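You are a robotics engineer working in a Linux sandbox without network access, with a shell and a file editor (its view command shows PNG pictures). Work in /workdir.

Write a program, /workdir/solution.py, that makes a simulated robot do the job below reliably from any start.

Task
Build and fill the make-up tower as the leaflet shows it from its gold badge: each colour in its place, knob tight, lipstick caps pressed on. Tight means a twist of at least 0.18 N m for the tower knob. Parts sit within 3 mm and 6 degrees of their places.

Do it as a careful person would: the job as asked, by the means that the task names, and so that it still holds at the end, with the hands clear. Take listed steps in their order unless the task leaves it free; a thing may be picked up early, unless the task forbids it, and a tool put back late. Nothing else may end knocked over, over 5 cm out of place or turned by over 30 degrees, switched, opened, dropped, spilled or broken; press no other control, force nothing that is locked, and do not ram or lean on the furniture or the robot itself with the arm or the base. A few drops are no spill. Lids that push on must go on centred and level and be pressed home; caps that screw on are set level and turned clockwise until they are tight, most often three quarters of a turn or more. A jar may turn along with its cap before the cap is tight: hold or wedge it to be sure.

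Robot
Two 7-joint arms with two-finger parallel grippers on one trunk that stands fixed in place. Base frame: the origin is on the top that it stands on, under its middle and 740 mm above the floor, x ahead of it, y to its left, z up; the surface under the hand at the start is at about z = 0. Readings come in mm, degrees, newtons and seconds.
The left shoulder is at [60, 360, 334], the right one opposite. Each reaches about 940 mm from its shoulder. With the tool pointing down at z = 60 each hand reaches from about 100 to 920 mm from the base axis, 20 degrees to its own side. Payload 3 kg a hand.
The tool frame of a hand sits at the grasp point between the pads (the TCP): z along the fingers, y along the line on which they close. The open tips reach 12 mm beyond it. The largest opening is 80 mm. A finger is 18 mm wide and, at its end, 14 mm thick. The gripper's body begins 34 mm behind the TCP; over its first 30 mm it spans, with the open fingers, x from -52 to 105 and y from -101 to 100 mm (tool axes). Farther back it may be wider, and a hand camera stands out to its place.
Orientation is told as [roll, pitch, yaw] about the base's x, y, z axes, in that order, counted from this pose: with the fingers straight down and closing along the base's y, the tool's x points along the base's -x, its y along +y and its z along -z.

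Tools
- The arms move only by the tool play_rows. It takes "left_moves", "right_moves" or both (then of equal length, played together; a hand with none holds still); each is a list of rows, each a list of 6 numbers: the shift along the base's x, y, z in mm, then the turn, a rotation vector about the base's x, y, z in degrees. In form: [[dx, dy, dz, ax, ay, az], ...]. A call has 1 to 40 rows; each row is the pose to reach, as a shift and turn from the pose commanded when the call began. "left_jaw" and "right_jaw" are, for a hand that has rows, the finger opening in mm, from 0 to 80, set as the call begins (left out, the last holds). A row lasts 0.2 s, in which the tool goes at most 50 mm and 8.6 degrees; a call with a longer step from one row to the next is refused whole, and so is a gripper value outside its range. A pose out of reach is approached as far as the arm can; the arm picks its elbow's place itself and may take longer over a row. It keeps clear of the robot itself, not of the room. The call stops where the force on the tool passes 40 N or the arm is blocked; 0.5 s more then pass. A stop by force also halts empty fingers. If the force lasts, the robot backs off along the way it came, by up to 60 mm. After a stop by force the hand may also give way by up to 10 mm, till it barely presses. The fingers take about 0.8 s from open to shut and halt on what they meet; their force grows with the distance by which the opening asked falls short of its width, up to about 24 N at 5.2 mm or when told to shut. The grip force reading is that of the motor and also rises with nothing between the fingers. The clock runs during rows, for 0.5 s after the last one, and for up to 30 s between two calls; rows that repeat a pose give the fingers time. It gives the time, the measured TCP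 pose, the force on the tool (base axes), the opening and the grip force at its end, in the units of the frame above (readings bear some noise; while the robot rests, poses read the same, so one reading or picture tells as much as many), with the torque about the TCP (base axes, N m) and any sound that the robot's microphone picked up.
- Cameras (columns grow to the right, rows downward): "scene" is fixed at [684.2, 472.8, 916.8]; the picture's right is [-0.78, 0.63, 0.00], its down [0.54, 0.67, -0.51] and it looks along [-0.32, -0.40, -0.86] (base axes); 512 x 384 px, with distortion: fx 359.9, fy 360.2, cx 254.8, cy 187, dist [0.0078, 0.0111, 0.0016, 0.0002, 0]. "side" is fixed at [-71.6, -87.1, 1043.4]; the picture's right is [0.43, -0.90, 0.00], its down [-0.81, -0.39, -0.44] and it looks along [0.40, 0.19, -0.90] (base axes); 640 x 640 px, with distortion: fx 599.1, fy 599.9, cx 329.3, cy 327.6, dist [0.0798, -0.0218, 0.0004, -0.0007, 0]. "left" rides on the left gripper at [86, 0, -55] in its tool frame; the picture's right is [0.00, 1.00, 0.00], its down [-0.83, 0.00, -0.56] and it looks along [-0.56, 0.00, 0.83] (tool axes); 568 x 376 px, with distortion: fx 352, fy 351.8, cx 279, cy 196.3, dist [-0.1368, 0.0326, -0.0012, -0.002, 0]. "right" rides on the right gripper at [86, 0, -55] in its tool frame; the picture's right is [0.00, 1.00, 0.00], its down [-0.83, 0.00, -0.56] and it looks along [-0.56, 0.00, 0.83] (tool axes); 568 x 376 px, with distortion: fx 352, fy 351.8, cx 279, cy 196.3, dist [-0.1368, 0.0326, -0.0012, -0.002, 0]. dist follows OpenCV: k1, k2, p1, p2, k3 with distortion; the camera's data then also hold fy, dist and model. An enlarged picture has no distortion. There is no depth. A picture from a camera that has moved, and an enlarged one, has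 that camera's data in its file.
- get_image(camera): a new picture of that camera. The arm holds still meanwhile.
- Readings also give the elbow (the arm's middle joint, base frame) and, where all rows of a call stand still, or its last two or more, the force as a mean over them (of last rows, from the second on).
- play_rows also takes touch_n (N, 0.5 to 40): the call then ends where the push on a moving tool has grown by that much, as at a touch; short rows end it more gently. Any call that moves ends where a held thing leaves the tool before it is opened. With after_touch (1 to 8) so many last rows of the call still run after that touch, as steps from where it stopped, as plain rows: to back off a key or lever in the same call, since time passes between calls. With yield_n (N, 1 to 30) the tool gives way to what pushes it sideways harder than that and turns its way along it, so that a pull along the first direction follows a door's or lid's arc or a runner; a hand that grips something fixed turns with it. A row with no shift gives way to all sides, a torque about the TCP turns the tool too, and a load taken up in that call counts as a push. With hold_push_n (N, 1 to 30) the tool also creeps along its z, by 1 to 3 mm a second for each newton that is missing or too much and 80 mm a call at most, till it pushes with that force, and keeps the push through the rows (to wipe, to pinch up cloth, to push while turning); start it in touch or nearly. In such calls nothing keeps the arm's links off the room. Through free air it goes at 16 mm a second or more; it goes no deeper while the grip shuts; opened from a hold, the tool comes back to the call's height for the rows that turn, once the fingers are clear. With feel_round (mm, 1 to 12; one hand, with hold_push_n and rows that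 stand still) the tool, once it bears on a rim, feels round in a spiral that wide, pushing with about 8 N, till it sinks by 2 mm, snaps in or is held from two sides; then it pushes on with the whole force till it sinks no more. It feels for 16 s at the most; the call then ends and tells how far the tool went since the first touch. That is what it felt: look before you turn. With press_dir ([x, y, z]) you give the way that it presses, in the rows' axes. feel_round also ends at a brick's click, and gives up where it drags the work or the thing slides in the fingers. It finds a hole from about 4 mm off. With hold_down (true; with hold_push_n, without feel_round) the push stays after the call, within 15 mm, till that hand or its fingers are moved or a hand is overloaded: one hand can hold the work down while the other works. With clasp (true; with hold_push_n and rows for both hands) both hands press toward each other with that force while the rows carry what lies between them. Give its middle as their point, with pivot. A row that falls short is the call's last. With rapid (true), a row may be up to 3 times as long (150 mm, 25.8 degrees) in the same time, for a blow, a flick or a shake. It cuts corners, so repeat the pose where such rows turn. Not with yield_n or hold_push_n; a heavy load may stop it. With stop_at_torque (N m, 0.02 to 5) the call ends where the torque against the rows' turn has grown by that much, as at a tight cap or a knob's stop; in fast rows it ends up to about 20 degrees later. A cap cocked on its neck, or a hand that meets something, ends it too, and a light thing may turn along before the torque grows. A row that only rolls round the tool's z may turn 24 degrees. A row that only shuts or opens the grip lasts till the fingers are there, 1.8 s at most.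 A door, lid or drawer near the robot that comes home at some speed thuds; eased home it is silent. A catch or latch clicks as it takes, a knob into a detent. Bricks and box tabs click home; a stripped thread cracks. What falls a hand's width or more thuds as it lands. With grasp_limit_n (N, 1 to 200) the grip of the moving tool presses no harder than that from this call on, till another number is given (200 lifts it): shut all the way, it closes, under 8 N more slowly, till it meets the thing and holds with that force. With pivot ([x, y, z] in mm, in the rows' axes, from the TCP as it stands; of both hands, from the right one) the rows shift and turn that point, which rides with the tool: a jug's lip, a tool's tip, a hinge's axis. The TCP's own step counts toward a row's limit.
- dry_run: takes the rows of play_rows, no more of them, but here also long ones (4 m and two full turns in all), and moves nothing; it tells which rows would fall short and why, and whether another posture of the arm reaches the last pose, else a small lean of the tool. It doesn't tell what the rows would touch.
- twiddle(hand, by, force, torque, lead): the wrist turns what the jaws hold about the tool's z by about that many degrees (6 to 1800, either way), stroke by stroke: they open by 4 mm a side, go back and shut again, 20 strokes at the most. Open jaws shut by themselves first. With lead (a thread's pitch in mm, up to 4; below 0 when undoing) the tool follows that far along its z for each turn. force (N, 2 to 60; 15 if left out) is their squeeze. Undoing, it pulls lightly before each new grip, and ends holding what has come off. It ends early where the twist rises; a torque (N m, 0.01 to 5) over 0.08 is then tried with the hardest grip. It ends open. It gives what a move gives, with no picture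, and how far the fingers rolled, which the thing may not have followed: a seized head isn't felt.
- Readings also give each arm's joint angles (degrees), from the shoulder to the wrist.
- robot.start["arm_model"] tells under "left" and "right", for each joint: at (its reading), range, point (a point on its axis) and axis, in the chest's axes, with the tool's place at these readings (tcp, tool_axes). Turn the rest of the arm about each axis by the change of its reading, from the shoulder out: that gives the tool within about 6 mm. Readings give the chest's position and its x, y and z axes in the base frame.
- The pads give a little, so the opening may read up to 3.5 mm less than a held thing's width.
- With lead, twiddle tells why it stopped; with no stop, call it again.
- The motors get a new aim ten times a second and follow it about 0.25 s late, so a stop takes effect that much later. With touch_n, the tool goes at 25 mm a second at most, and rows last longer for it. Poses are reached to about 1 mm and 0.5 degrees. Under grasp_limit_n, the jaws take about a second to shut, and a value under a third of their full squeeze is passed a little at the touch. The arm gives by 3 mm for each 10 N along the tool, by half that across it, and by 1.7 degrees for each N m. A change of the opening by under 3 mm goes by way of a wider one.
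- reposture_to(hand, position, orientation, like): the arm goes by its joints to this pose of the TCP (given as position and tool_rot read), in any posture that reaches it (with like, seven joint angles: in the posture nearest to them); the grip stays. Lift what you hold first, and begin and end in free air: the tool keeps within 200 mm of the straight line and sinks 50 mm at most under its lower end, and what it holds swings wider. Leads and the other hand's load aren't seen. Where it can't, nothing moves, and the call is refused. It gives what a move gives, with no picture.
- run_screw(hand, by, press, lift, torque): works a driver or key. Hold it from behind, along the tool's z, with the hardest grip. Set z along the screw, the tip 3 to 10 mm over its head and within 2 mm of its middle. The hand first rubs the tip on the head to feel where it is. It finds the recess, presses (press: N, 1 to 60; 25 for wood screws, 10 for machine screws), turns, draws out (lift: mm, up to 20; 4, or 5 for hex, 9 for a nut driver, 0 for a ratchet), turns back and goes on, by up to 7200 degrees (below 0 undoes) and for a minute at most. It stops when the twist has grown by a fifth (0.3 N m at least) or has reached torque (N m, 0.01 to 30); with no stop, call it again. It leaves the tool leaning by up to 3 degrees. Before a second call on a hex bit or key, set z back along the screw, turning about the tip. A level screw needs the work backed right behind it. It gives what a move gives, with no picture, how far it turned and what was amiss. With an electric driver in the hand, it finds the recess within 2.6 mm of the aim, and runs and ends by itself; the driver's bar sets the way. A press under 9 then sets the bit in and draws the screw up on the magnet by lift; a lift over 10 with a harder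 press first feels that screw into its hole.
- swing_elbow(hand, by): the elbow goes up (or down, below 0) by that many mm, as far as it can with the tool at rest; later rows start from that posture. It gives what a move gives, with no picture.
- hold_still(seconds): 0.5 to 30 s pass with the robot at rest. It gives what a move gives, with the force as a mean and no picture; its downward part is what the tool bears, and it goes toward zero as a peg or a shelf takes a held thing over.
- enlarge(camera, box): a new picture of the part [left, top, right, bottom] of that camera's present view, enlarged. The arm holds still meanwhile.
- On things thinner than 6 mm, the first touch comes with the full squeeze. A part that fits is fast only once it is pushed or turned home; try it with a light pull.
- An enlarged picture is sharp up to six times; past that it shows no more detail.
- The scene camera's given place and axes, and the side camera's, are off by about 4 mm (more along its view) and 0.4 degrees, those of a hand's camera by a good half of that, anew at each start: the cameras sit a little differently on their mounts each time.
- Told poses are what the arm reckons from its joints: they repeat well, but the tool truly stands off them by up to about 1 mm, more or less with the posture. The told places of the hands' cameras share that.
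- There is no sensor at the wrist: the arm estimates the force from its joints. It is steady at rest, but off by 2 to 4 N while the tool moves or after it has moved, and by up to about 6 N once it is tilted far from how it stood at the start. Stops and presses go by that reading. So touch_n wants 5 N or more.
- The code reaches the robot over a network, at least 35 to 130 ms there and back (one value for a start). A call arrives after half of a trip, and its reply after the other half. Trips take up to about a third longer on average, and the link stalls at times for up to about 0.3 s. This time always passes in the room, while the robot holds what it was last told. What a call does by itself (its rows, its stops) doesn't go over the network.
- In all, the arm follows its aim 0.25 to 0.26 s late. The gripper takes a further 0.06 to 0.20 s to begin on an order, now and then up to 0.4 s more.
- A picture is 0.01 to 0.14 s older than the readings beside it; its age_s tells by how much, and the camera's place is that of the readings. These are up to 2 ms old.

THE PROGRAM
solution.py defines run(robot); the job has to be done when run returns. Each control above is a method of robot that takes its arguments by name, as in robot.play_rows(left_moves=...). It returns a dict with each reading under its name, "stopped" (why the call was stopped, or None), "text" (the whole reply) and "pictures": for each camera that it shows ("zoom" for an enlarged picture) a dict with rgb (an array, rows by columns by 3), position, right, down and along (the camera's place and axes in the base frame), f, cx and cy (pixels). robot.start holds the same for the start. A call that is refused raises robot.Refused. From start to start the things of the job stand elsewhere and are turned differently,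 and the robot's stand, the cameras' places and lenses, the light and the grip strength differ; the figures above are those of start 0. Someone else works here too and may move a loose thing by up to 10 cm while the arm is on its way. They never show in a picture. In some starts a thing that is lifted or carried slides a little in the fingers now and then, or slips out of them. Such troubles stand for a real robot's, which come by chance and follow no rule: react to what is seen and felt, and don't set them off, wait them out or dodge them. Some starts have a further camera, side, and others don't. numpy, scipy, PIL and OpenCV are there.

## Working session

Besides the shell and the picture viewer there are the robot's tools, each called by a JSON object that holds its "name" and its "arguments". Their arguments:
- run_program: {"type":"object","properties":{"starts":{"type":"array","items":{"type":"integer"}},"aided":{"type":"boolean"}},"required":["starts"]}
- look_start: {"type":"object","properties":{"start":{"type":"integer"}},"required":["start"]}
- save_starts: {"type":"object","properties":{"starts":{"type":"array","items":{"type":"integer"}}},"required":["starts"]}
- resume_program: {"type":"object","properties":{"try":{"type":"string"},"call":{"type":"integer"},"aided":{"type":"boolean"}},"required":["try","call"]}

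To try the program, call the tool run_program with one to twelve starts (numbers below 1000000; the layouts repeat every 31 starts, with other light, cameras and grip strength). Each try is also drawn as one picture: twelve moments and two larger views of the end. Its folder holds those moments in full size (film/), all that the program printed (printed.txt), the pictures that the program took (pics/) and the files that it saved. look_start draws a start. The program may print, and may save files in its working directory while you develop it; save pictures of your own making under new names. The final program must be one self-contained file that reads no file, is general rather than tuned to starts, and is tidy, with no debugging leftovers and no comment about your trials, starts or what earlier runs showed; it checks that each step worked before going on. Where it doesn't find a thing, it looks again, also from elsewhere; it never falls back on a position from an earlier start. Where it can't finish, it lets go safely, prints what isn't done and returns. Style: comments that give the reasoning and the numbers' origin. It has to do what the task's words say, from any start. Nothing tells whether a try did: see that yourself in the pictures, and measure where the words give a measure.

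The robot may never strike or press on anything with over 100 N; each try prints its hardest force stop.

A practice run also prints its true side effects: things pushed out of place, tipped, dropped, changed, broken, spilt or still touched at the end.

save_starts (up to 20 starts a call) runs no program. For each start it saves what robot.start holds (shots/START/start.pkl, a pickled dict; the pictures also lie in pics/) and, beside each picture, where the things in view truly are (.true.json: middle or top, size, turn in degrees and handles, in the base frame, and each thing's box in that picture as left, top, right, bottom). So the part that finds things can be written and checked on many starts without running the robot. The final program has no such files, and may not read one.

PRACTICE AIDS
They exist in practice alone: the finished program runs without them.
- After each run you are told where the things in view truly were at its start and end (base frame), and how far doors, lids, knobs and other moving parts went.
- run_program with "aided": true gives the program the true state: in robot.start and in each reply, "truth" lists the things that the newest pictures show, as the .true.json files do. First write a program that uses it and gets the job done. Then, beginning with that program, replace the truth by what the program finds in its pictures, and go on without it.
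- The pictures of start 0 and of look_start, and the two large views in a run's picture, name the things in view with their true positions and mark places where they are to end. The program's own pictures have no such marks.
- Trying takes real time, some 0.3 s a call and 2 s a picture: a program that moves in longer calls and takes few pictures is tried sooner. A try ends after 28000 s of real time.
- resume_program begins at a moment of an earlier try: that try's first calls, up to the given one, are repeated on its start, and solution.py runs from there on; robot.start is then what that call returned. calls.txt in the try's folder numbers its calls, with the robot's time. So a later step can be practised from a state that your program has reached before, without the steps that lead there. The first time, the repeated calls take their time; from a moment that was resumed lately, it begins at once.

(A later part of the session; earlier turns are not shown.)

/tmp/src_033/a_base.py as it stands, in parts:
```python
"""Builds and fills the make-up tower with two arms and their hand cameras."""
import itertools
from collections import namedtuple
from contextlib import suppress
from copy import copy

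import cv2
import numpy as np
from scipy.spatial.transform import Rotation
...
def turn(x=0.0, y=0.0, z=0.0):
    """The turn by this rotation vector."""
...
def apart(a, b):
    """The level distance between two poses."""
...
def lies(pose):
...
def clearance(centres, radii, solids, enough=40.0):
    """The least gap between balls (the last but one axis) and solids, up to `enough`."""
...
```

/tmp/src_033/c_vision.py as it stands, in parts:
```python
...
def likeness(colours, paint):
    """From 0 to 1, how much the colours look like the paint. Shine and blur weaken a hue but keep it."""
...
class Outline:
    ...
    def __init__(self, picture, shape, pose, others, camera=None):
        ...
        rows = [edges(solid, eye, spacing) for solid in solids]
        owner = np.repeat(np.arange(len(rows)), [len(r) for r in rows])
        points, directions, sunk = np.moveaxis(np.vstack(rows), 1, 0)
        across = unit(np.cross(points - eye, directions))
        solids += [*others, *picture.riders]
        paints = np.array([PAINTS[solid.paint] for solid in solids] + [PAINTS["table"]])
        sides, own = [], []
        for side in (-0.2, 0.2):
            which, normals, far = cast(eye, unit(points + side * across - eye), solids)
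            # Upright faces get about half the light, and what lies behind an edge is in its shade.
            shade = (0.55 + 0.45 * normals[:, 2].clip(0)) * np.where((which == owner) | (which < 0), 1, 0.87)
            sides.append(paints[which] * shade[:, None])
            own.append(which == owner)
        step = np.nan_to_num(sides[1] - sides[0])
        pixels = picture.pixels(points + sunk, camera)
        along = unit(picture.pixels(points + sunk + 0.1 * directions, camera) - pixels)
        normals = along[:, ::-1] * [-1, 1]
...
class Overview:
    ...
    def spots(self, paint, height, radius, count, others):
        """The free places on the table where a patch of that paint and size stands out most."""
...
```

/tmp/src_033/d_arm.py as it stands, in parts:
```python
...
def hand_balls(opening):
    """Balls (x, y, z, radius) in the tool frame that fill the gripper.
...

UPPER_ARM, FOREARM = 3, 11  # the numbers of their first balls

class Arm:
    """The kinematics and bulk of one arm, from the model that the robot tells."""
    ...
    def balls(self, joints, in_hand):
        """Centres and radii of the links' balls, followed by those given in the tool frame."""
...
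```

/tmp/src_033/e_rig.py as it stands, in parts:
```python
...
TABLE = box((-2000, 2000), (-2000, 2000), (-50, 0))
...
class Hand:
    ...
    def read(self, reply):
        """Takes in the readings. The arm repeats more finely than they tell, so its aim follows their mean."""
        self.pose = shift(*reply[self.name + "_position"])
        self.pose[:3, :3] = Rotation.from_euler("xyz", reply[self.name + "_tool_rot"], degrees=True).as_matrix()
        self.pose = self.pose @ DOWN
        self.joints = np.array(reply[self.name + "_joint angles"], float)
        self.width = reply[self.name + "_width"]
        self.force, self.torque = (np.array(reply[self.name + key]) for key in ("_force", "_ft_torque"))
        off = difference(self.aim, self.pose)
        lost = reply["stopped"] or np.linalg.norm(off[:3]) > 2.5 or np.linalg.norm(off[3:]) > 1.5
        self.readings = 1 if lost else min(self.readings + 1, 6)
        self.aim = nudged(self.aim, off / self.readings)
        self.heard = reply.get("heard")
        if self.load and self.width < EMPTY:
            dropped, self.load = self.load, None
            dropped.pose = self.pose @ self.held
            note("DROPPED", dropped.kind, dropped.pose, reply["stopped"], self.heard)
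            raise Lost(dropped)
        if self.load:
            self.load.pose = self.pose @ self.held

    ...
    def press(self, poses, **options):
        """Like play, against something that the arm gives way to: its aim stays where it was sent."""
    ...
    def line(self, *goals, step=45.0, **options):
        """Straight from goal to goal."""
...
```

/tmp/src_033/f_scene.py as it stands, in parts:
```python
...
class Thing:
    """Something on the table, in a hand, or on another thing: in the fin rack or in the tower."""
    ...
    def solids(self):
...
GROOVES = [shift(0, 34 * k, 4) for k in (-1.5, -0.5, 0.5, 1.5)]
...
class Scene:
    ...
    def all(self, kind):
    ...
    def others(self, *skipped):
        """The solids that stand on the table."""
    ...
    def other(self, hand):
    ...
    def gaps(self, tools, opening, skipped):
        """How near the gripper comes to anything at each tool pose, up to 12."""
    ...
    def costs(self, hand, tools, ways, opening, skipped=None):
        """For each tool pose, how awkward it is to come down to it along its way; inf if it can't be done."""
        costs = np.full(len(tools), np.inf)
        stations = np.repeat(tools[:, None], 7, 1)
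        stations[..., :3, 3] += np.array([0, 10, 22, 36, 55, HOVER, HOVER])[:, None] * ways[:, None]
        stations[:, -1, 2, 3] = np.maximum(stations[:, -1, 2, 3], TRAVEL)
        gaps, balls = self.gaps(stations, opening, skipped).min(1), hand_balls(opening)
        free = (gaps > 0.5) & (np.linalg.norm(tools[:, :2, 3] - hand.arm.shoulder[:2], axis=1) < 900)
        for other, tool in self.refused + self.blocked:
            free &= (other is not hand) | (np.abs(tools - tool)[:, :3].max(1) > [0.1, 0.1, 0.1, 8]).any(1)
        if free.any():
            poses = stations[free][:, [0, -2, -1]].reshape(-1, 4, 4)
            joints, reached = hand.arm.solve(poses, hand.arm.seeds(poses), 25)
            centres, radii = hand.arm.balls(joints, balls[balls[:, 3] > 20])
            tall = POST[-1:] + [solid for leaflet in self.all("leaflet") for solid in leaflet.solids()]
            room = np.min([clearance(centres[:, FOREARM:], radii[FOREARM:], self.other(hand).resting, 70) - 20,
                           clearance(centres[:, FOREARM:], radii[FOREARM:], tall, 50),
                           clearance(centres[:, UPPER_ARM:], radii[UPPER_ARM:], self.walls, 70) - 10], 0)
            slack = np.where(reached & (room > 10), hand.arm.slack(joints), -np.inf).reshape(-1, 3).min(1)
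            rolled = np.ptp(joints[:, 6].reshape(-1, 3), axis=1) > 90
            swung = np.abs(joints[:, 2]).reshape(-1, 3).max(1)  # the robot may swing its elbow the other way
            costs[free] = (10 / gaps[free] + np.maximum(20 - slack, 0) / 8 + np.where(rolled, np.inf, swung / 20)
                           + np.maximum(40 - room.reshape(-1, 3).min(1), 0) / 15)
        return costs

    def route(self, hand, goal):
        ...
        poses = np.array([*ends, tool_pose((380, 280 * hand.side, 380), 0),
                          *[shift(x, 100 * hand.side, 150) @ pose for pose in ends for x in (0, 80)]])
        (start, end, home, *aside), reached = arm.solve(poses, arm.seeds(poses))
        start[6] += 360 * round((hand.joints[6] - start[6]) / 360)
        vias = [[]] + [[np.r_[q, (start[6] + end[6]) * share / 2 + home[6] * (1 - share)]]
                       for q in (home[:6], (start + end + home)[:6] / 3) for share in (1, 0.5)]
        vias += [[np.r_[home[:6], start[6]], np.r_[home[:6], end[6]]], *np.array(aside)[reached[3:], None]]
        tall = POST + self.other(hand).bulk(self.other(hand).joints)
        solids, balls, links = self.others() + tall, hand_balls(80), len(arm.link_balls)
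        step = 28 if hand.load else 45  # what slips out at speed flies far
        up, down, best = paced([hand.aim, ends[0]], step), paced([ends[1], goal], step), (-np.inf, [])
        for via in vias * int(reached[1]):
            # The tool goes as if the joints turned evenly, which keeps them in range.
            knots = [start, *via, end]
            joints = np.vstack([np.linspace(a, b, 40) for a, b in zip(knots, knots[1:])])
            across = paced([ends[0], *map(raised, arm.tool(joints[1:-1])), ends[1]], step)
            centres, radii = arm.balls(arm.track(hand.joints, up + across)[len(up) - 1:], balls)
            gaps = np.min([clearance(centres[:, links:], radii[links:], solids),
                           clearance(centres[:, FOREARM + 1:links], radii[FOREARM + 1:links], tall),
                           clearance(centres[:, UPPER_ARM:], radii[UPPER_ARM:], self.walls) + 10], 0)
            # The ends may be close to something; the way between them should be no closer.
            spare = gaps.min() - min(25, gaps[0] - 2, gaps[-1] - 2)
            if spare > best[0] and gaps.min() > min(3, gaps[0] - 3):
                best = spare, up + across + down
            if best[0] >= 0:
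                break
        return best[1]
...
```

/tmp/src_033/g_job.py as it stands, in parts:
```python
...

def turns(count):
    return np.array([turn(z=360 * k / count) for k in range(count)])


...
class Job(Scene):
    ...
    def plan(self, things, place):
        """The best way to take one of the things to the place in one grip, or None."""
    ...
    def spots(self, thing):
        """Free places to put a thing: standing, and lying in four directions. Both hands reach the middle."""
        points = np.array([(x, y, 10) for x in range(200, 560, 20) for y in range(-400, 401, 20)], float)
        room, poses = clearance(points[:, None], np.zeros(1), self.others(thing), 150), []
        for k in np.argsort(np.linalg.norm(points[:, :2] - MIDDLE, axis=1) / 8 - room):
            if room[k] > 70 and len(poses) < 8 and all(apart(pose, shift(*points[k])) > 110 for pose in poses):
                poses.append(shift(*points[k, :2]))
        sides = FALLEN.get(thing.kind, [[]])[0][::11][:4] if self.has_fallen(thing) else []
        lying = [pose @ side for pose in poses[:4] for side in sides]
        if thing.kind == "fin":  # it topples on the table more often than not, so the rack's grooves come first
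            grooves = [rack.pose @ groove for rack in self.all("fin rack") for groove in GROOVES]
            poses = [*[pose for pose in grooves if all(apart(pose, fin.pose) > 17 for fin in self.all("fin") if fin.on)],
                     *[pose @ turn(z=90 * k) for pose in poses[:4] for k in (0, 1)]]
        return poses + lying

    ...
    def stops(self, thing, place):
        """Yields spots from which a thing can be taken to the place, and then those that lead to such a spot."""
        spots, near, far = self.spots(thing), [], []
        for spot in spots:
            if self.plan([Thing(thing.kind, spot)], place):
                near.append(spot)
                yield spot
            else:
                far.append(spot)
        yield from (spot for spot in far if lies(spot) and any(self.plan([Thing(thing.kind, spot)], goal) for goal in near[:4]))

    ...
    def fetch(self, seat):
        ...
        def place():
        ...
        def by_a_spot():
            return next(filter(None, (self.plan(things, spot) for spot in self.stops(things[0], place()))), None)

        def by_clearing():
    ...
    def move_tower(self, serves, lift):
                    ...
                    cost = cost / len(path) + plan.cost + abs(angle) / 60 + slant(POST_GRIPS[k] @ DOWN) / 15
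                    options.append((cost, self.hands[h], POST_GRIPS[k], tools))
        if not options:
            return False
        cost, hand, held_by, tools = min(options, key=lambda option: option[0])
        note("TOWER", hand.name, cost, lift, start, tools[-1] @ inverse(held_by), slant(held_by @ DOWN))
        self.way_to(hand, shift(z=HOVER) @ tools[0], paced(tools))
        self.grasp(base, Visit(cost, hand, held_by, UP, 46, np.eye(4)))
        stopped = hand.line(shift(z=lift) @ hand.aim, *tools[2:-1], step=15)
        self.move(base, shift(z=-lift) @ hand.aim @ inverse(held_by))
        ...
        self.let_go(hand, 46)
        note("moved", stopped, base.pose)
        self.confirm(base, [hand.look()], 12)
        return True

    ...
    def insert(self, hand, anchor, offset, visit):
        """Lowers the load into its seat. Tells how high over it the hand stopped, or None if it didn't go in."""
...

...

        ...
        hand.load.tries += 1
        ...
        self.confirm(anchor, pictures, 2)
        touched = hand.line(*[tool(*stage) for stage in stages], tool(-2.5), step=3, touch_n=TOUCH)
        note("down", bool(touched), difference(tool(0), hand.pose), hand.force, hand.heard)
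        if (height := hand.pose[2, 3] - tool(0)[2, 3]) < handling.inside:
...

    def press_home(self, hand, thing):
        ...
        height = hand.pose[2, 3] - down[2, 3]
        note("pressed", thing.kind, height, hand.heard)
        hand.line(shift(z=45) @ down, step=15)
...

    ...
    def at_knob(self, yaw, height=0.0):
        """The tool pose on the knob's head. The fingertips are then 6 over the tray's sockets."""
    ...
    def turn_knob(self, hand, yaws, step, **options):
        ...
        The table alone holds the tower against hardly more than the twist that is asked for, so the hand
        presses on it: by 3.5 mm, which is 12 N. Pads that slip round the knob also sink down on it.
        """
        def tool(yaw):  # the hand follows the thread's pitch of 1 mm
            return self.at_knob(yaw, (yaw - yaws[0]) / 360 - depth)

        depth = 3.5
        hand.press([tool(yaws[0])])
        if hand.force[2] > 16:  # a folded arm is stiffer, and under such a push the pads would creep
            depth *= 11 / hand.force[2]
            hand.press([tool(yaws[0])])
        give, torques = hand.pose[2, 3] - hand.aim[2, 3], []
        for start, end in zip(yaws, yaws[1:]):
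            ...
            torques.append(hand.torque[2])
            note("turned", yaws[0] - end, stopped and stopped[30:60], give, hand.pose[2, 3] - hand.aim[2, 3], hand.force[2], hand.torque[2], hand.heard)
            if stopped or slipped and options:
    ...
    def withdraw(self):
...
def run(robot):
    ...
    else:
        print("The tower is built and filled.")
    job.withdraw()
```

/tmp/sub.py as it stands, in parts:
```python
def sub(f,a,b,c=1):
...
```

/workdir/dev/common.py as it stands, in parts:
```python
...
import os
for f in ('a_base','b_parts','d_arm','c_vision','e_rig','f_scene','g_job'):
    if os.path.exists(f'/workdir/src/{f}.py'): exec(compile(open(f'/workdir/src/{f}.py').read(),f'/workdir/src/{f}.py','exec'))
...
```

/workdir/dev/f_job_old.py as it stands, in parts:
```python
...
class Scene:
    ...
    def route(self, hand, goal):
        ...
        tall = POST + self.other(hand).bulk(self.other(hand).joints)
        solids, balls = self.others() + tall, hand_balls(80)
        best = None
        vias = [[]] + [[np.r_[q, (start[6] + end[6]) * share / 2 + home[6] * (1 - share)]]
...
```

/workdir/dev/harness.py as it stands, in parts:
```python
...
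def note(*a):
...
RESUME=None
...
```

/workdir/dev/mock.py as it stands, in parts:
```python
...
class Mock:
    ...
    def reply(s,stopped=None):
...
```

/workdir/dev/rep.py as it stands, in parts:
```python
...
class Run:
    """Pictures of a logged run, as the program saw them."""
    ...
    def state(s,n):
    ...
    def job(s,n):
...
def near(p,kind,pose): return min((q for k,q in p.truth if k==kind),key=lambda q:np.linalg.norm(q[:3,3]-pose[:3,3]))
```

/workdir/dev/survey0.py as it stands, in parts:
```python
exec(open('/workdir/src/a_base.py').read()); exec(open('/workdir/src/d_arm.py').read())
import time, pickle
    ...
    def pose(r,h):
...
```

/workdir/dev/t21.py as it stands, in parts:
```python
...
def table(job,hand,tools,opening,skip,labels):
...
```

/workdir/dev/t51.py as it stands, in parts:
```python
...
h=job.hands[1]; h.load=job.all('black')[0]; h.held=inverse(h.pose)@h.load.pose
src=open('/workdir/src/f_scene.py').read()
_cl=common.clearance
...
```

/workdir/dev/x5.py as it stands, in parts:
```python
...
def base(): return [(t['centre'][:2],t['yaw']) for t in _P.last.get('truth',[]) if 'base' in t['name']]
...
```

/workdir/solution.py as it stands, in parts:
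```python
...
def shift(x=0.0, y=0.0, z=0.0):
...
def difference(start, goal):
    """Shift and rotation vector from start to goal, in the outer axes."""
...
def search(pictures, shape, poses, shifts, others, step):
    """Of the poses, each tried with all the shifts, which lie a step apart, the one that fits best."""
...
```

View /workdir/runs/033_start38/film.png

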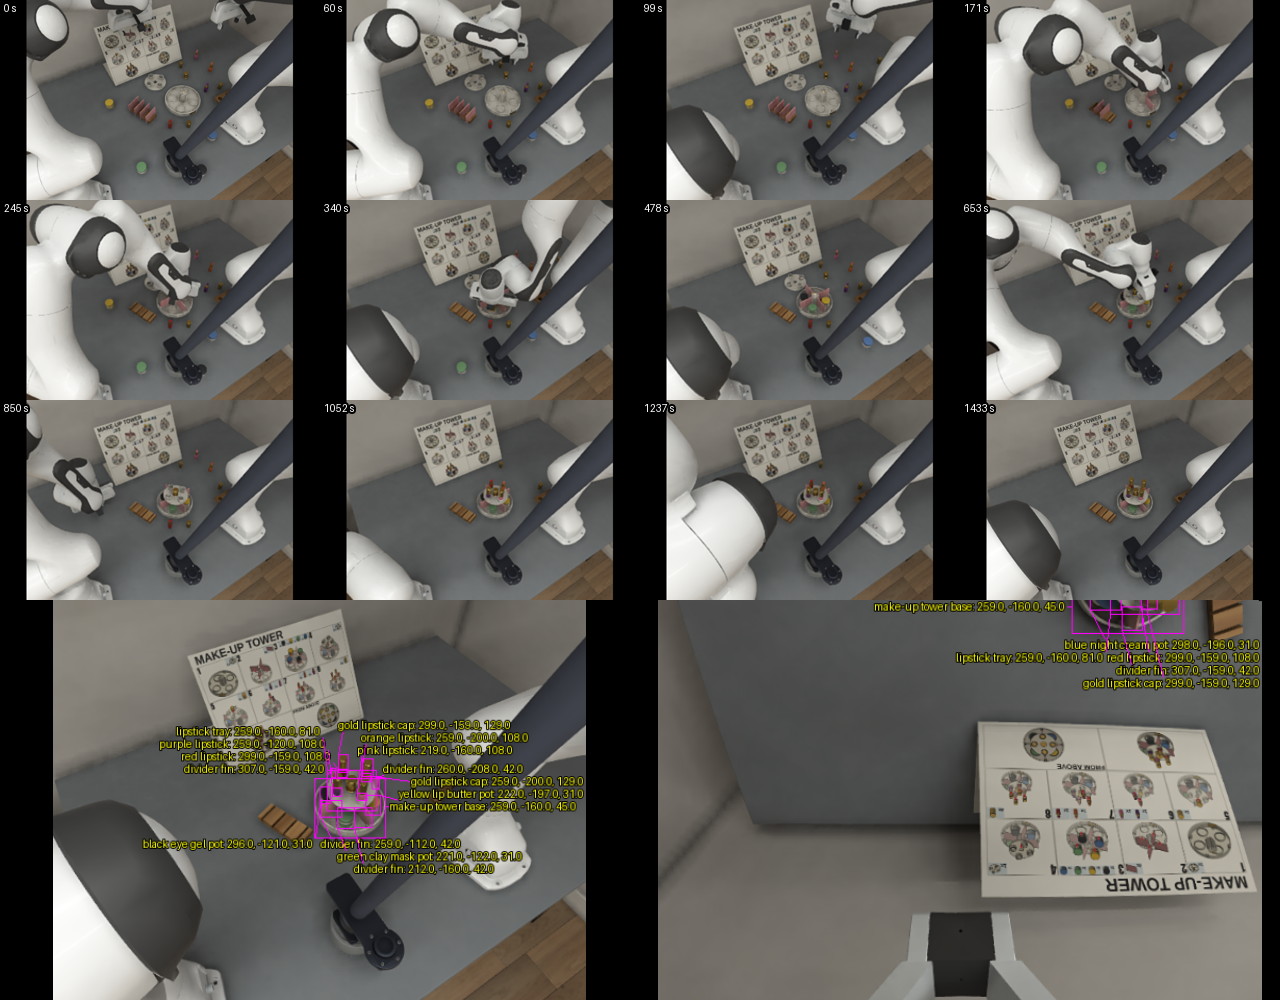

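```bash
cd /workdir; export OMP_NUM_THREADS=1; cat > dev/t64.py <<'E'
import sys; sys.path.insert(0,'/workdir/dev')
from rep import *
R=Run('033_start38'); job=R.job(600); h=job.hands[0]
for n in (605,607,641,674):
    q=np.array(R.C[n][2]['left_joint angles'])[None]
    c,r=h.arm.balls(q,np.zeros((0,4)))
    out=[]
    for t in job.things:
        g=[clearance(c[0,k][None],r[k:k+1],t.solids(),90) for k in range(len(r))]
        if min(g)<40: out.append((t.kind,np.round(t.pose[:3,3]).tolist(),int(np.argmin(g)),round(float(min(g)),1)))
    print(n,np.round(c[0,-3:]).tolist(),out)
E
python3 dev/t64.py; cat > dev/t65.py <<'E'
import sys; sys.path.insert(0,'/workdir/dev')
from rep import *
for d in sorted(glob.glob('/workdir/runs/03[13]_*')):
    R=Run(os.path.basename(d)); res=[]; last=None
    for n,(name,k,r) in R.C.items():
        if name!='play_rows' or n<min(R.states) or not R.state(n)['things']: continue
        st=R.state(n)
        if st is not last: job=R.job(n); last=st
        h=job.hands['right_moves' in k]; q=np.array(r[h.name+'_joint angles'])[None]
        c,rr=h.arm.balls(q,np.zeros((0,4))); g=clearance(c[:,FOREARM:],rr[FOREARM:],[TABLE]+[s for t in job.things if t.kind!='leaflet' for s in t.solids()],90)[0]
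        res.append((round(float(g)),n))
    print(d[-11:],sorted(res)[:5],flush=True)
E
timeout 550 python3 dev/t65.py
```

```text
605 [[315.0, -180.0, 199.0], [355.0, -177.0, 215.0], [395.0, -174.0, 230.0]] [('red', [298.0, -159.0, 76.0], 17, 13.0), ('orange', [258.0, -200.0, 76.0], 17, 30.3), ('cap', [258.0, -120.0, 110.0], 17, 38.1)]
607 [[318.0, -183.0, 189.0], [357.0, -179.0, 205.0], [397.0, -175.0, 220.0]] [('red', [298.0, -159.0, 76.0], 17, 5.2), ('orange', [258.0, -200.0, 76.0], 17, 24.0), ('cap', [258.0, -120.0, 110.0], 17, 36.1)]
641 [[315.0, -188.0, 187.0], [355.0, -183.0, 202.0], [394.0, -178.0, 216.0]] [('red', [298.0, -159.0, 76.0], 17, 3.7), ('orange', [258.0, -200.0, 76.0], 17, 19.5), ('knob', [258.0, -160.0, 76.0], 17, 38.4), ('cap', [258.0, -120.0, 110.0], 17, 36.3)]
674 [[327.0, -186.0, 187.0], [363.0, -194.0, 208.0], [399.0, -201.0, 229.0]] [('red', [298.0, -159.0, 76.0], 17, 6.7), ('orange', [258.0, -200.0, 76.0], 17, 28.4)]
031_start33 [(48, 484), (48, 485), (62, 203), (62, 225), (63, 204)]
031_start37 [(14, 184), (14, 185), (36, 553), (36, 554), (51, 528)]
031_start38 [(54, 577), (54, 578), (55, 418), (55, 419), (84, 199)]
031_start47 [(35, 481), (35, 482), (84, 459), (84, 460), (87, 479)]
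031_start49 [(45, 408), (45, 409), (90, 28), (90, 31), (90, 35)]
031_start51 [(90, 28), (90, 29), (90, 32), (90, 33), (90, 37)]
031_start52 [(12, 465), (13, 464), (47, 355), (47, 356), (57, 375)]
031_start55 [(86, 116), (86, 117), (90, 28), (90, 31), (90, 35)]
031_start56 [(22, 276), (22, 277), (48, 274), (65, 234), (65, 235)]
031_start57 [(61, 442), (61, 443), (90, 28), (90, 29), (90, 32)]
031_start58 [(45, 436), (47, 435), (53, 415), (54, 416), (54, 481)]
031_start59 [(44, 504), (45, 505), (51, 441), (51, 442), (80, 170)]
033_start31 [(42, 88), (44, 89), (47, 109), (48, 110), (51, 414)]
033_start35 [(90, 28), (90, 31), (90, 35), (90, 37), (90, 39)]
033_start36 [(45, 453), (45, 454), (54, 386), (54, 387), (77, 475)]
033_start38 [(4, 641), (4, 642), (5, 607), (5, 608), (7, 674)]
033_start51 [(55, 431), (55, 432), (75, 186), (75, 187), (77, 164)]
033_start53 [(76, 379), (76, 380), (84, 417), (84, 418), (84, 440)]
033_start56 [(2, 174), (2, 175), (3, 593), (5, 592), (6, 591)]
033_start60 [(90, 28), (90, 30), (90, 31), (90, 34), (90, 37)]
033_start61 [(48, 511), (48, 512), (53, 274), (53, 275), (58, 533)]
033_start70 [(52, 442), (52, 443), (80, 395), (80, 396), (90, 27)]
033_start74 [(69, 505), (69, 506), (87, 445), (87, 446), (90, 28)]
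033_start81 [(36, 218), (38, 217), (50, 592), (51, 593), (65, 215)]
```

```bash
cd /workdir; for r in 81 74 38; do echo == $r; grep " turned \| twist \| torques \| stroke " runs/033_start$r/notes.txt | awk '/stroke/{print} /torques/{printf "\n  idle %s%s%s%s ", $3,$4,$5,$6} /twist/{print " => " $3,$4} /turned/{n=NF; s=($4=="None")?"":"*"; printf "%s%s(%s/%s F%s T%s) ", $3,s,$(n-3),$(n-4),$(n-2),$(n-1)}' | sed 's/\.0(/(/g' | cut -c1-900; done
```

```text
== 81
308 stroke left 75 -195
90(4.2/4.3 F9.6 T0.10) 180(4.1/4.3 F9.9 T0.31) 270(4.0/4.3 F11.1 T0.25) 90(3.6/3.7 F10.6 T0.22) 180(3.6/3.7 F11.1 T0.07) 270(3.5/3.7 F11.0 T0.18) 90(3.6/3.8 F10.4 T0.08) 180(3.7/3.8 F12.1 T0.22) 270(3.5/3.8 F14.2 T0.12) 90(3.4/3.7 F14.0 T0.29) 180(3.4/3.7 F10.9 T0.23) 270(3.5/3.7 F13.3 T0.09) 90(3.6/3.8 F13.5 T0.15) 180(3.7/3.8 F9.5 T0.09) 270.0*(0.00/3.8 F1.90 T0.35) 
  idle [0.110.090.060.08] 6(3.8/3.8 F13.2 T0.17) 12(3.8/3.8 F12.7 T0.12) 18(3.7/3.8 F13.6 T0.10) 24(3.7/3.8 F14.0 T0.01) 30(3.8/3.8 F13.8 T0.18) 36(3.9/3.8 F13.8 T0.22) 42(3.9/3.8 F14.0 T0.09)  => 0.03 False
90(3.6/3.6 F9.9 T-0.13) 180.0*(0.00/3.6 F0.80 T0.11) 
  idle [0.320.370.330.34] 6(3.4/3.5 F10.0 T0.18) 12(3.4/3.5 F10.0 T0.17) 18(3.4/3.5 F10.4 T0.24) 24(3.2/3.5 F10.6 T0.35) 30(3.3/3.5 F9.7 T0.39) 36(3.2/3.5 F10.0 T0.24) 42(3.2/3.5 F9.4 T0.26)  => -0.07 False
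90.0*(0.00/3.7 F0.50 T0.29) 
  idle [0.00-0.01-0.020.00] 6(3.4/3.4 F10.2 T0.10) 12(3.4/3.4 F10.4 T0.25) 18(3.3/3.4 F10.0 T0.11) 24(3.2/3.4 F10.0 T0.03) 30(3.3/3.4 F9.6 T0.20) 36(3.3/3.4 F10.2 T0.29) 42(3.2/3.4 F10.0 T0.32)  => 0.21 False
90.0*(0.00/3.7 F0.80 T0.20) 
  idle [0.150.130.120.16] 6(3.6/3.8 F12.3 T0.22) 12(3.4/3.8 F13.8 T0.16) 18(3.3/3.8 F9.3 T0.02) 24(3.4/3.8 F11.2 T0.19) 30(3.5/3.8 F11.4 T0.09) 36(3.5/3.8 F10.7 T0.12) 42(3.4/3.8 F10.7 T0.06)  => -0.03 False
90(3.3/3.4 F8.9 T0.24) 180(3.3/3.4 F10.0 T0.12) 270(3.1/3.4 F14.0 T0.02) 90.0*(0.00/3.6 F0.40 T0.29) 
  idle [0.100.110.110.13] 6(3.7/3.7 F14.5 T0.09) 12(3.6/3.7 F14.5 T0.18) 18(3.7/3.7 F14.3 T0.35) 24(3.7/3.7 F13.6 T0.21) 30(3.8/3.7 F14.5 T0.16) 36(3.7/3.7 F13.4 T0.30) 42(3.7/3.7 F13.0 T0.39)  => 0.15 False
90.0*(0.00/3.6 F1.20 T0.17) 
  idle [0.150.150.150.18] 6(3.2/4.0 F10.4 T0.37) 12(2.92/4.0 F9.2 T0.36) 18(2.63/4.0 F9.9 T0.53) 24(2.25/4.0 F7.7 T0.45) 30(1.97/4.0 F6.3 T0.50) 36(1.78/4.0 F6.4 T0.51) 42(1.60/4.0 F5.7 T0.73)  => 0.36 True
== 74
279 stroke left 360 90
90(2.62/2.87 F5.8 T-0.01) 180(2.77/2.87 F8.0 T0.06) 270(2.72/2.87 F6.7 T0.08) 90(3.6/3.7 F8.9 T-0.08) 180(3.6/3.7 F6.0 T0.03) 270(3.4/3.7 F6.3 T0.09) 90(3.0/3.1 F7.0 T-0.10) 180(2.97/3.1 F8.1 T-0.06) 270(2.72/3.1 F6.5 T0.12) 90(4.2/4.3 F9.2 T-0.09) 180(4.2/4.3 F8.8 T0.05) 270(4.0/4.3 F10.2 T-0.07) 90(3.4/3.5 F6.2 T0.06) 180(3.3/3.5 F6.0 T0.02) 270(3.3/3.5 F6.4 T0.06) 90(3.3/3.4 F6.1 T-0.03) 180(3.3/3.4 F4.8 T0.06) 270(3.2/3.4 F6.7 T0.06) 90(2.92/2.97 F6.6 T0.07) 180(3.1/2.97 F5.7 T-0.05) 270(2.92/2.97 F5.4 T0.04) 90(3.5/3.6 F4.5 T-0.07) 180(3.4/3.6 F5.6 T-0.04) 270(3.3/3.6 F8.0 T0.05) 90.0*(0.00/3.9 F-0.10 T-0.14) 
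  idle [0.030.050.060.08] 6(3.3/3.8 F10.4 T0.26) 12(2.90/3.8 F7.1 T0.18) 18(2.92/3.8 F6.9 T0.09) 24(2.63/3.8 F6.9 T0.26) 30(2.45/3.8 F4.6 T0.13) 36(2.17/3.8 F5.2 T0.18) 42(2.08/3.8 F4.1 T0.31)  => 0.14 True

  idle [0.090.090.090.11] 6(2.48/2.87 F4.4 T0.18) 12(2.20/2.87 F4.3 T0.17) 18(2.02/2.87 F4.5 T0.18) 24(1.83/2.87 F5.5 T0.33) 30(1.85/2.87 F4.1 T0.20) 36(1.77/2.87 F2.10 T0.14) 42(1.58/2.87 F3.5 T0.33)  => 0.13 True

  idle [-0.06-0.05-0.05-0.06] 6(3.5/4.0 F6.3 T0.15) 12(3.2/4.0 F6.1 T0.18) 18(2.72/4.0 F7.0 T0.17) 24(2.53/4.0 F4.8 T0.23) 30(2.35/4.0 F5.0 T0.28) 36(2.27/4.0 F4.1 T0.25) 42(2.18/4.0 F3.4 T0.16)  => 0.27 True
== 38
334 stroke left 360 90
90(3.3/3.3 F11.7 T0.01) 180(3.2/3.3 F11.1 T0.03) 270(3.2/3.3 F7.7 T0.07) 90(3.7/3.6 F8.2 T0.02) 180(3.6/3.6 F7.5 T0.01) 270(3.6/3.6 F7.3 T0.21) 90(3.8/4.1 F12.3 T0.07) 180(3.8/4.1 F9.3 T0.15) 270(3.9/4.1 F10.4 T0.13) 90(4.2/4.0 F12.1 T0.06) 180(4.1/4.0 F8.9 T0.16) 270(4.2/4.0 F9.3 T-0.02) 90.0*(0.00/4.0 F0.60 T0.08) 
  idle [0.160.170.110.11] 6(3.3/3.3 F9.0 T0.10) 12(3.3/3.3 F8.4 T0.11) 18(3.3/3.3 F8.9 T0.16) 24(3.3/3.3 F8.4 T0.18) 30(3.3/3.3 F6.4 T-0.01) 36(3.3/3.3 F8.1 T0.04) 42(3.3/3.3 F9.0 T0.15)  => -0.03 False
90(3.4/3.3 F7.7 T0.02) 180(3.4/3.3 F6.5 T-0.01) 270(3.4/3.3 F7.6 T0.12) 90(3.3/3.2 F7.5 T0.07) 180(3.3/3.2 F5.1 T0.16) 270(3.6/3.2 F7.5 T-0.05) 90(3.6/3.6 F10.7 T-0.12) 180(3.5/3.6 F6.6 T0.14) 270(3.6/3.6 F7.4 T0.04) 90(4.1/4.1 F11.0 T0.03) 180(3.9/4.1 F10.9 T0.03) 270.0*(0.00/4.1 F0.40 T0.16) 
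  idle [0.170.220.200.24] 6(3.2/3.7 F5.8 T0.33) 12(2.74/3.7 F6.4 T0.30) 18(2.36/3.7 F4.9 T0.20) 24(2.18/3.7 F5.5 T0.26) 30(1.89/3.7 F4.6 T0.16) 36(1.71/3.7 F3.5 T0.19) 42(1.33/3.7 F4.1 T0.34)  => 0.03 True

  idle [0.01-0.010.020.06] 6(3.2/3.9 F6.4 T0.21) 12(2.74/3.9 F7.6 T0.23) 18(2.36/3.9 F4.2 T0.26) 24(2.18/3.9 F3.2 T0.48) 30(1.99/3.9 F5.7 T0.34) 36(1.81/3.9 F3.7 T0.34) 42(1.63/3.9 F4.9 T0.18)  => 0.28 True
```

```bash
cd /workdir; cat > /tmp/e3.py <<'E'
import sys; sys.path.insert(0,'/tmp')
from sub import sub
F='src/f_scene.py'; G='src/g_job.py'; R='src/e_rig.py'; D='src/d_arm.py'
sub(F,'''            room = np.min([clearance(centres[:, FOREARM:], radii[FOREARM:], self.other(hand).resting, 70) - 20,
                           clearance(centres[:, FOREARM:], radii[FOREARM:], tall, 50),
''','''            low = [TABLE, *[solid for thing in self.things if thing is not hand.load for solid in thing.solids()]]
            room = np.min([clearance(centres[:, FOREARM:], radii[FOREARM:], self.other(hand).resting, 70) - 20,
                           clearance(centres[:, FOREARM:], radii[FOREARM:], tall, 50),
                           clearance(centres[:, FOREARM:HAND], radii[FOREARM:HAND], low, 50) - 3,
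''')
sub(D,'UPPER_ARM, FOREARM = 3, 11  #','UPPER_ARM, FOREARM, HAND = 3, 11, 20  #')
sub(F,'''        solids, balls, links = self.others() + tall, hand_balls(80), len(arm.link_balls)
''','''        solids, balls = self.others() + tall, hand_balls(80)
''')
sub(F,'''clearance(centres[:, links:], radii[links:], solids),
                           clearance(centres[:, FOREARM + 1:links], radii[FOREARM + 1:links], tall),''','''clearance(centres[:, HAND:], radii[HAND:], solids),
                           clearance(centres[:, FOREARM + 1:HAND], radii[FOREARM + 1:HAND], tall),''')
sub(G,'''        presses on it: by 3.5 mm, which is 12 N. Pads that slip round the knob also sink down on it.
        """
        def tool(yaw):  # the hand follows the thread's pitch of 1 mm
            return self.at_knob(yaw, (yaw - yaws[0]) / 360 - depth)

        depth = 3.5
        hand.press([tool(yaws[0])])
        if hand.force[2] > 16:  # a folded arm is stiffer, and under such a push the pads would creep
            depth *= 11 / hand.force[2]
            hand.press([tool(yaws[0])])
''','''        presses on it with some 11 N. Pads that slip round the knob also sink down on it.
        """
        def tool(yaw):  # the hand follows the thread's pitch of 1 mm
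            return self.at_knob(yaw, (yaw - yaws[0]) / 360 - depth)

        for depth in (1.2, 2, 2.7, 3.5):  # the arm gives by 3 mm for 10 N, but by far less when it is folded
            hand.press([tool(yaws[0])])
            if hand.force[2] > 10.5:
                break
        if hand.force[2] > 16:  # under such a push the pads would creep
            depth *= 11 / hand.force[2]
            hand.press([tool(yaws[0])])
''')
sub(G,'''        stopped = hand.line(shift(z=lift) @ hand.aim, *tools[2:-1], step=15)''','''        hand.line(shift(z=lift) @ hand.aim, *tools[2:-1], step=15)''')
sub(G,'note("moved", stopped, base.pose)','note("moved", base.pose)')
sub(G,'''        touched = hand.line(*[tool(*stage)''','''        hand.line(*[tool(*stage)''')
sub(G,'note("down", bool(touched), difference(tool(0), hand.pose), hand.force, hand.heard)','note("down", difference(tool(0), hand.pose), hand.force)')
sub(G,'note("pressed", thing.kind, height, hand.heard)','note("pressed", thing.kind, height)')
sub(G,'hand.torque[2], hand.heard)','hand.torque[2], None)')
sub(R,'''        self.heard = reply.get("heard")
''','')
sub(R,'reply["stopped"], self.heard)','reply["stopped"], reply.get("heard"))')
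E
python3 /tmp/e3.py; cat > dev/build.py <<'E'
import sys,re,base64
names=['a_base','b_parts','d_arm','c_vision','e_rig','f_scene','g_job']
s=''.join(open(f'/workdir/src/{n}.py').read() for n in names)
if len(sys.argv)>1 and sys.argv[1]=='final':
    open(sys.argv[2] if len(sys.argv)>2 else '/workdir/solution.py','w').write(re.sub(r'(?m)^ *note\(.*\n','',s))
else:
    extra=sys.argv[1] if len(sys.argv)>1 else ''
    s+='\n'+open('/workdir/dev/harness.py').read()+'\n'+(open(extra).read() if extra else '')
    m=re.search(r"^RESUME='(.*)'",s,re.M)
    if m: s=s.replace(m.group(0),'RESUME=%r'%base64.b64encode(open(m.group(1),'rb').read()))
    open('/workdir/solution.py','w').write(s)
E
python3 dev/build.py final /tmp/final.py; wc -l /tmp/final.py; awk 'length>120{print FILENAME": "FNR": "length": "$0}' /tmp/final.py; python3 -m pyflakes /tmp/final.py 2>&1 | head; python3 -m pycodestyle --max-line-length=120 /tmp/final.py 2>&1 | head -5; python3 - <<'E'
import sys; sys.path.insert(0,'/workdir/dev')
from common import *
st=pickle.load(open('/workdir/shots/0/start.pkl','rb')); print(len(Arm(st['arm_model']['left'],np.eye(4)).link_balls), sys.version)
E
```

```text
1998 /tmp/final.py
/tmp/final.py: 482: 121:             rim = np.exp(2j * np.pi * np.arange(12) / 12) if solid.round else np.array([1 + 1j, 1 - 1j, 1j - 1, -1 - 1j])
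/tmp/final.py: 756: 122:                 return 8 * np.clip(cv2.GaussianBlur(bright, (0, 0), 3) - bright - 0.04, 0, 0.2) * likeness(colours, paint)
/tmp/final.py: 1589: 121:             poses = [*[pose for pose in grooves if all(apart(pose, fin.pose) > 17 for fin in self.all("fin") if fin.on)],
/tmp/final.py: 1607: 128:         yield from (spot for spot in far if lies(spot) and any(self.plan([Thing(thing.kind, spot)], goal) for goal in near[:4]))
/tmp/final.py: 1628: 123:             return next(filter(None, (self.plan([thing], spot) for thing in sorted(gaps, key=gaps.get) if gaps[thing] < 130
python3.13: No module named pyflakes
python3.13: No module named pycodestyle
20 3.13.15 (main, Aug  5 2026, 12:25:43) [GCC 15.3.0]
```

```bash
cd /workdir; cat > /tmp/e4.py <<'E'
import sys; sys.path.insert(0,'/tmp')
from sub import sub
F='src/f_scene.py'; G='src/g_job.py'; V='src/c_vision.py'; A='src/a_base.py'
sub(V,'''            rim = np.exp(2j * np.pi * np.arange(12) / 12) if solid.round else np.array([1 + 1j, 1 - 1j, 1j - 1, -1 - 1j])
''','''            rim = np.exp(2j * np.pi * np.arange(12) / 12) if solid.round else (1 + 1j) * 1j ** np.arange(4)
''')
sub(V,'''                return 8 * np.clip(cv2.GaussianBlur(bright, (0, 0), 3) - bright - 0.04, 0, 0.2) * likeness(colours, paint)
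''','''                darker = cv2.GaussianBlur(bright, (0, 0), 3) - bright
                return 8 * np.clip(darker - 0.04, 0, 0.2) * likeness(colours, paint)
''')
sub(G,'''        if thing.kind == "fin":  # it topples on the table more often than not, so the rack's grooves come first
            grooves = [rack.pose @ groove for rack in self.all("fin rack") for groove in GROOVES]
            poses = [*[pose for pose in grooves if all(apart(pose, fin.pose) > 17 for fin in self.all("fin") if fin.on)],
                     *[pose @ turn(z=90 * k) for pose in poses[:4] for k in (0, 1)]]
''','''        if thing.kind == "fin":  # on its 3 mm edge it topples easily, so the rack's free grooves come first
            grooves = [rack.pose @ groove for rack in self.all("fin rack") for groove in GROOVES
                       if all(apart(rack.pose @ groove, fin.pose) > 17 for fin in self.all("fin") if fin.on)]
            poses = grooves + [pose @ turn(z=90 * k) for pose in poses[:4] for k in (0, 1)]
''')
sub(G,'''        yield from (spot for spot in far if lies(spot) and any(self.plan([Thing(thing.kind, spot)], goal) for goal in near[:4]))
''','''        for spot in far:
            if lies(spot) and any(self.plan([Thing(thing.kind, spot)], goal) for goal in near[:4]):
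                yield spot
''')
sub(G,'''        spots, near, far = self.spots(thing), [], []
        for spot in spots:
''','''        near, far = [], []
        for spot in self.spots(thing):
''')
sub(G,'''            return next(filter(None, (self.plan([thing], spot) for thing in sorted(gaps, key=gaps.get) if gaps[thing] < 130
                                      for spot in self.spots(thing) if apart(spot, things[0].pose) > 130)), None)
''','''            return first(self.plan([thing], spot) for thing in sorted(gaps, key=gaps.get) if gaps[thing] < 130
                         for spot in self.spots(thing) if apart(spot, things[0].pose) > 130)
''')
sub(G,'''            return next(filter(None, (self.plan(things, spot) for spot in self.stops(things[0], place()))), None)
''','''            return first(self.plan(things, spot) for spot in self.stops(things[0], place()))
''')
s=open('/workdir/'+G).read().replace('return first(','return any_of(')
s=s.replace('''def turns(count):''','''def any_of(plans):
    """The first of these that is a plan, or None."""
    return next(filter(None, plans), None)


def turns(count):''')
s=s.replace('''    else:
        print("The tower is built and filled.")
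    job.withdraw()''','''    else:
        print("The tower is built and filled.")
    finally:
        job.withdraw()''')
open('/workdir/'+G,'w').write(s)
sub(A,'''"""Builds and fills the make-up tower with two arms and their hand cameras."""''','''"""Builds and fills the make-up tower with two arms and their hand cameras.

The hand cameras survey the table. Each thing is a few boxes and cylinders, and is found by matching their edges
and colours to the pictures. The gold badge tells which way the tower faces. For each step of the leaflet the
program chooses a hand and a grip that are free at both ends, looks twice on each way down, lowers the part till
it touches, and checks by sight or by pressing that it is home. Whatever has been moved, or has slipped out of
the fingers, is looked for again and fetched from where it is.
"""''')
E
python3 /tmp/e4.py; python3 dev/build.py final /tmp/final.py; awk 'length>120{print FNR": "length": "$0}' /tmp/final.py; cat > dev/unused.py <<'E'
import ast,sys,collections,re
src=open(sys.argv[1]).read(); T=ast.parse(src)
words=collections.Counter(re.findall(r'\w+',re.sub(r'(?s)""".*?"""|#[^\n]*','',src)))
for f in ast.walk(T):
    if isinstance(f,(ast.FunctionDef,ast.ClassDef)):
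        if words[f.name]<2: print('unused def',f.name)
    if isinstance(f,ast.FunctionDef):
        st={n.id for n in ast.walk(f) if isinstance(n,ast.Name) and isinstance(n.ctx,ast.Store)}|{a.arg for a in f.args.args}
        ld={n.id for n in ast.walk(f) if isinstance(n,ast.Name) and isinstance(n.ctx,ast.Load)}
        for x in st-ld-{'_','self'}: print(f.name,'unused',x)
for n in T.body:
    if isinstance(n,ast.Assign):
        for x in ast.walk(n.targets[0]):
            if isinstance(x,ast.Name) and words[x.id]<2: print('unused const',x.id)
at=collections.Counter(n.attr for n in ast.walk(T) if isinstance(n,ast.Attribute) and isinstance(n.ctx,ast.Load))
for a in {n.attr for n in ast.walk(T) if isinstance(n,ast.Attribute) and isinstance(n.ctx,ast.Store)}:
    if not at[a]: print('unused attr',a)
E
python3 dev/unused.py /tmp/final.py; export OMP_NUM_THREADS=1; (timeout 500 python3 dev/mock.py '[7,19]' blind > /tmp/o1.txt 2>&1 &) ; timeout 500 python3 dev/mock.py '[25,0,15]' blind | cut -c1-200; cut -c1-200 /tmp/o1.txt
```

```text
unused def run
__init__ unused far
unused attr thing
25 ok calls 504 sim 615 cpu 57 ['107 repost', '214 repost', '458 repost']
0 ok calls 529 sim 665 cpu 77 ['46 dry right [233. 169. 148.] [  59.   17.   19.  141.   35.   -9. -216.]', '48 dry right [233. 169. 148.] [  59.   17.   18.  142.   32.   -9. -213.]', '197 repost']
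15 ok calls 580 sim 743 cpu 93 ['10 left short [313. 385.  63.] [  -9.   -0.    9.  172.   65.   17. -152.]', '12 left short [313. 381. 129.] [ -75.  -83.   84.  172.   89.   97. -155.]', '14 left sho
7 ok calls 555 sim 696 cpu 94 ['439 dry right [162. -68.  30.] [ 69.  13.  -2. 169. -14.  -2. 126.]', '441 dry right [162. -68.  30.] [ 68.  13.  -2. 169. -16.  -2. 127.]']
19 ok calls 550 sim 682 cpu 96 ['23 repost', '63 dry left [193. 291.  46.] [-25.  22.  69. 172. -70.  63.  12.]', '65 dry left [193. 291.  46.] [-25.  23.  69. 172. -70.  64.  12.]']
```

```bash
cd /workdir; sed -i 's/which, normals, far = cast(/which, normals, _ = cast(/' src/c_vision.py; python3 dev/build.py; python3 -c "import ast;ast.parse(open('solution.py').read())"; cp -r src /tmp/src_034; (OMP_NUM_THREADS=1 nohup python3 dev/mock.py 'list(range(31))' blind > /tmp/m_all.txt 2>&1 &)
```

```text
(no output)
```

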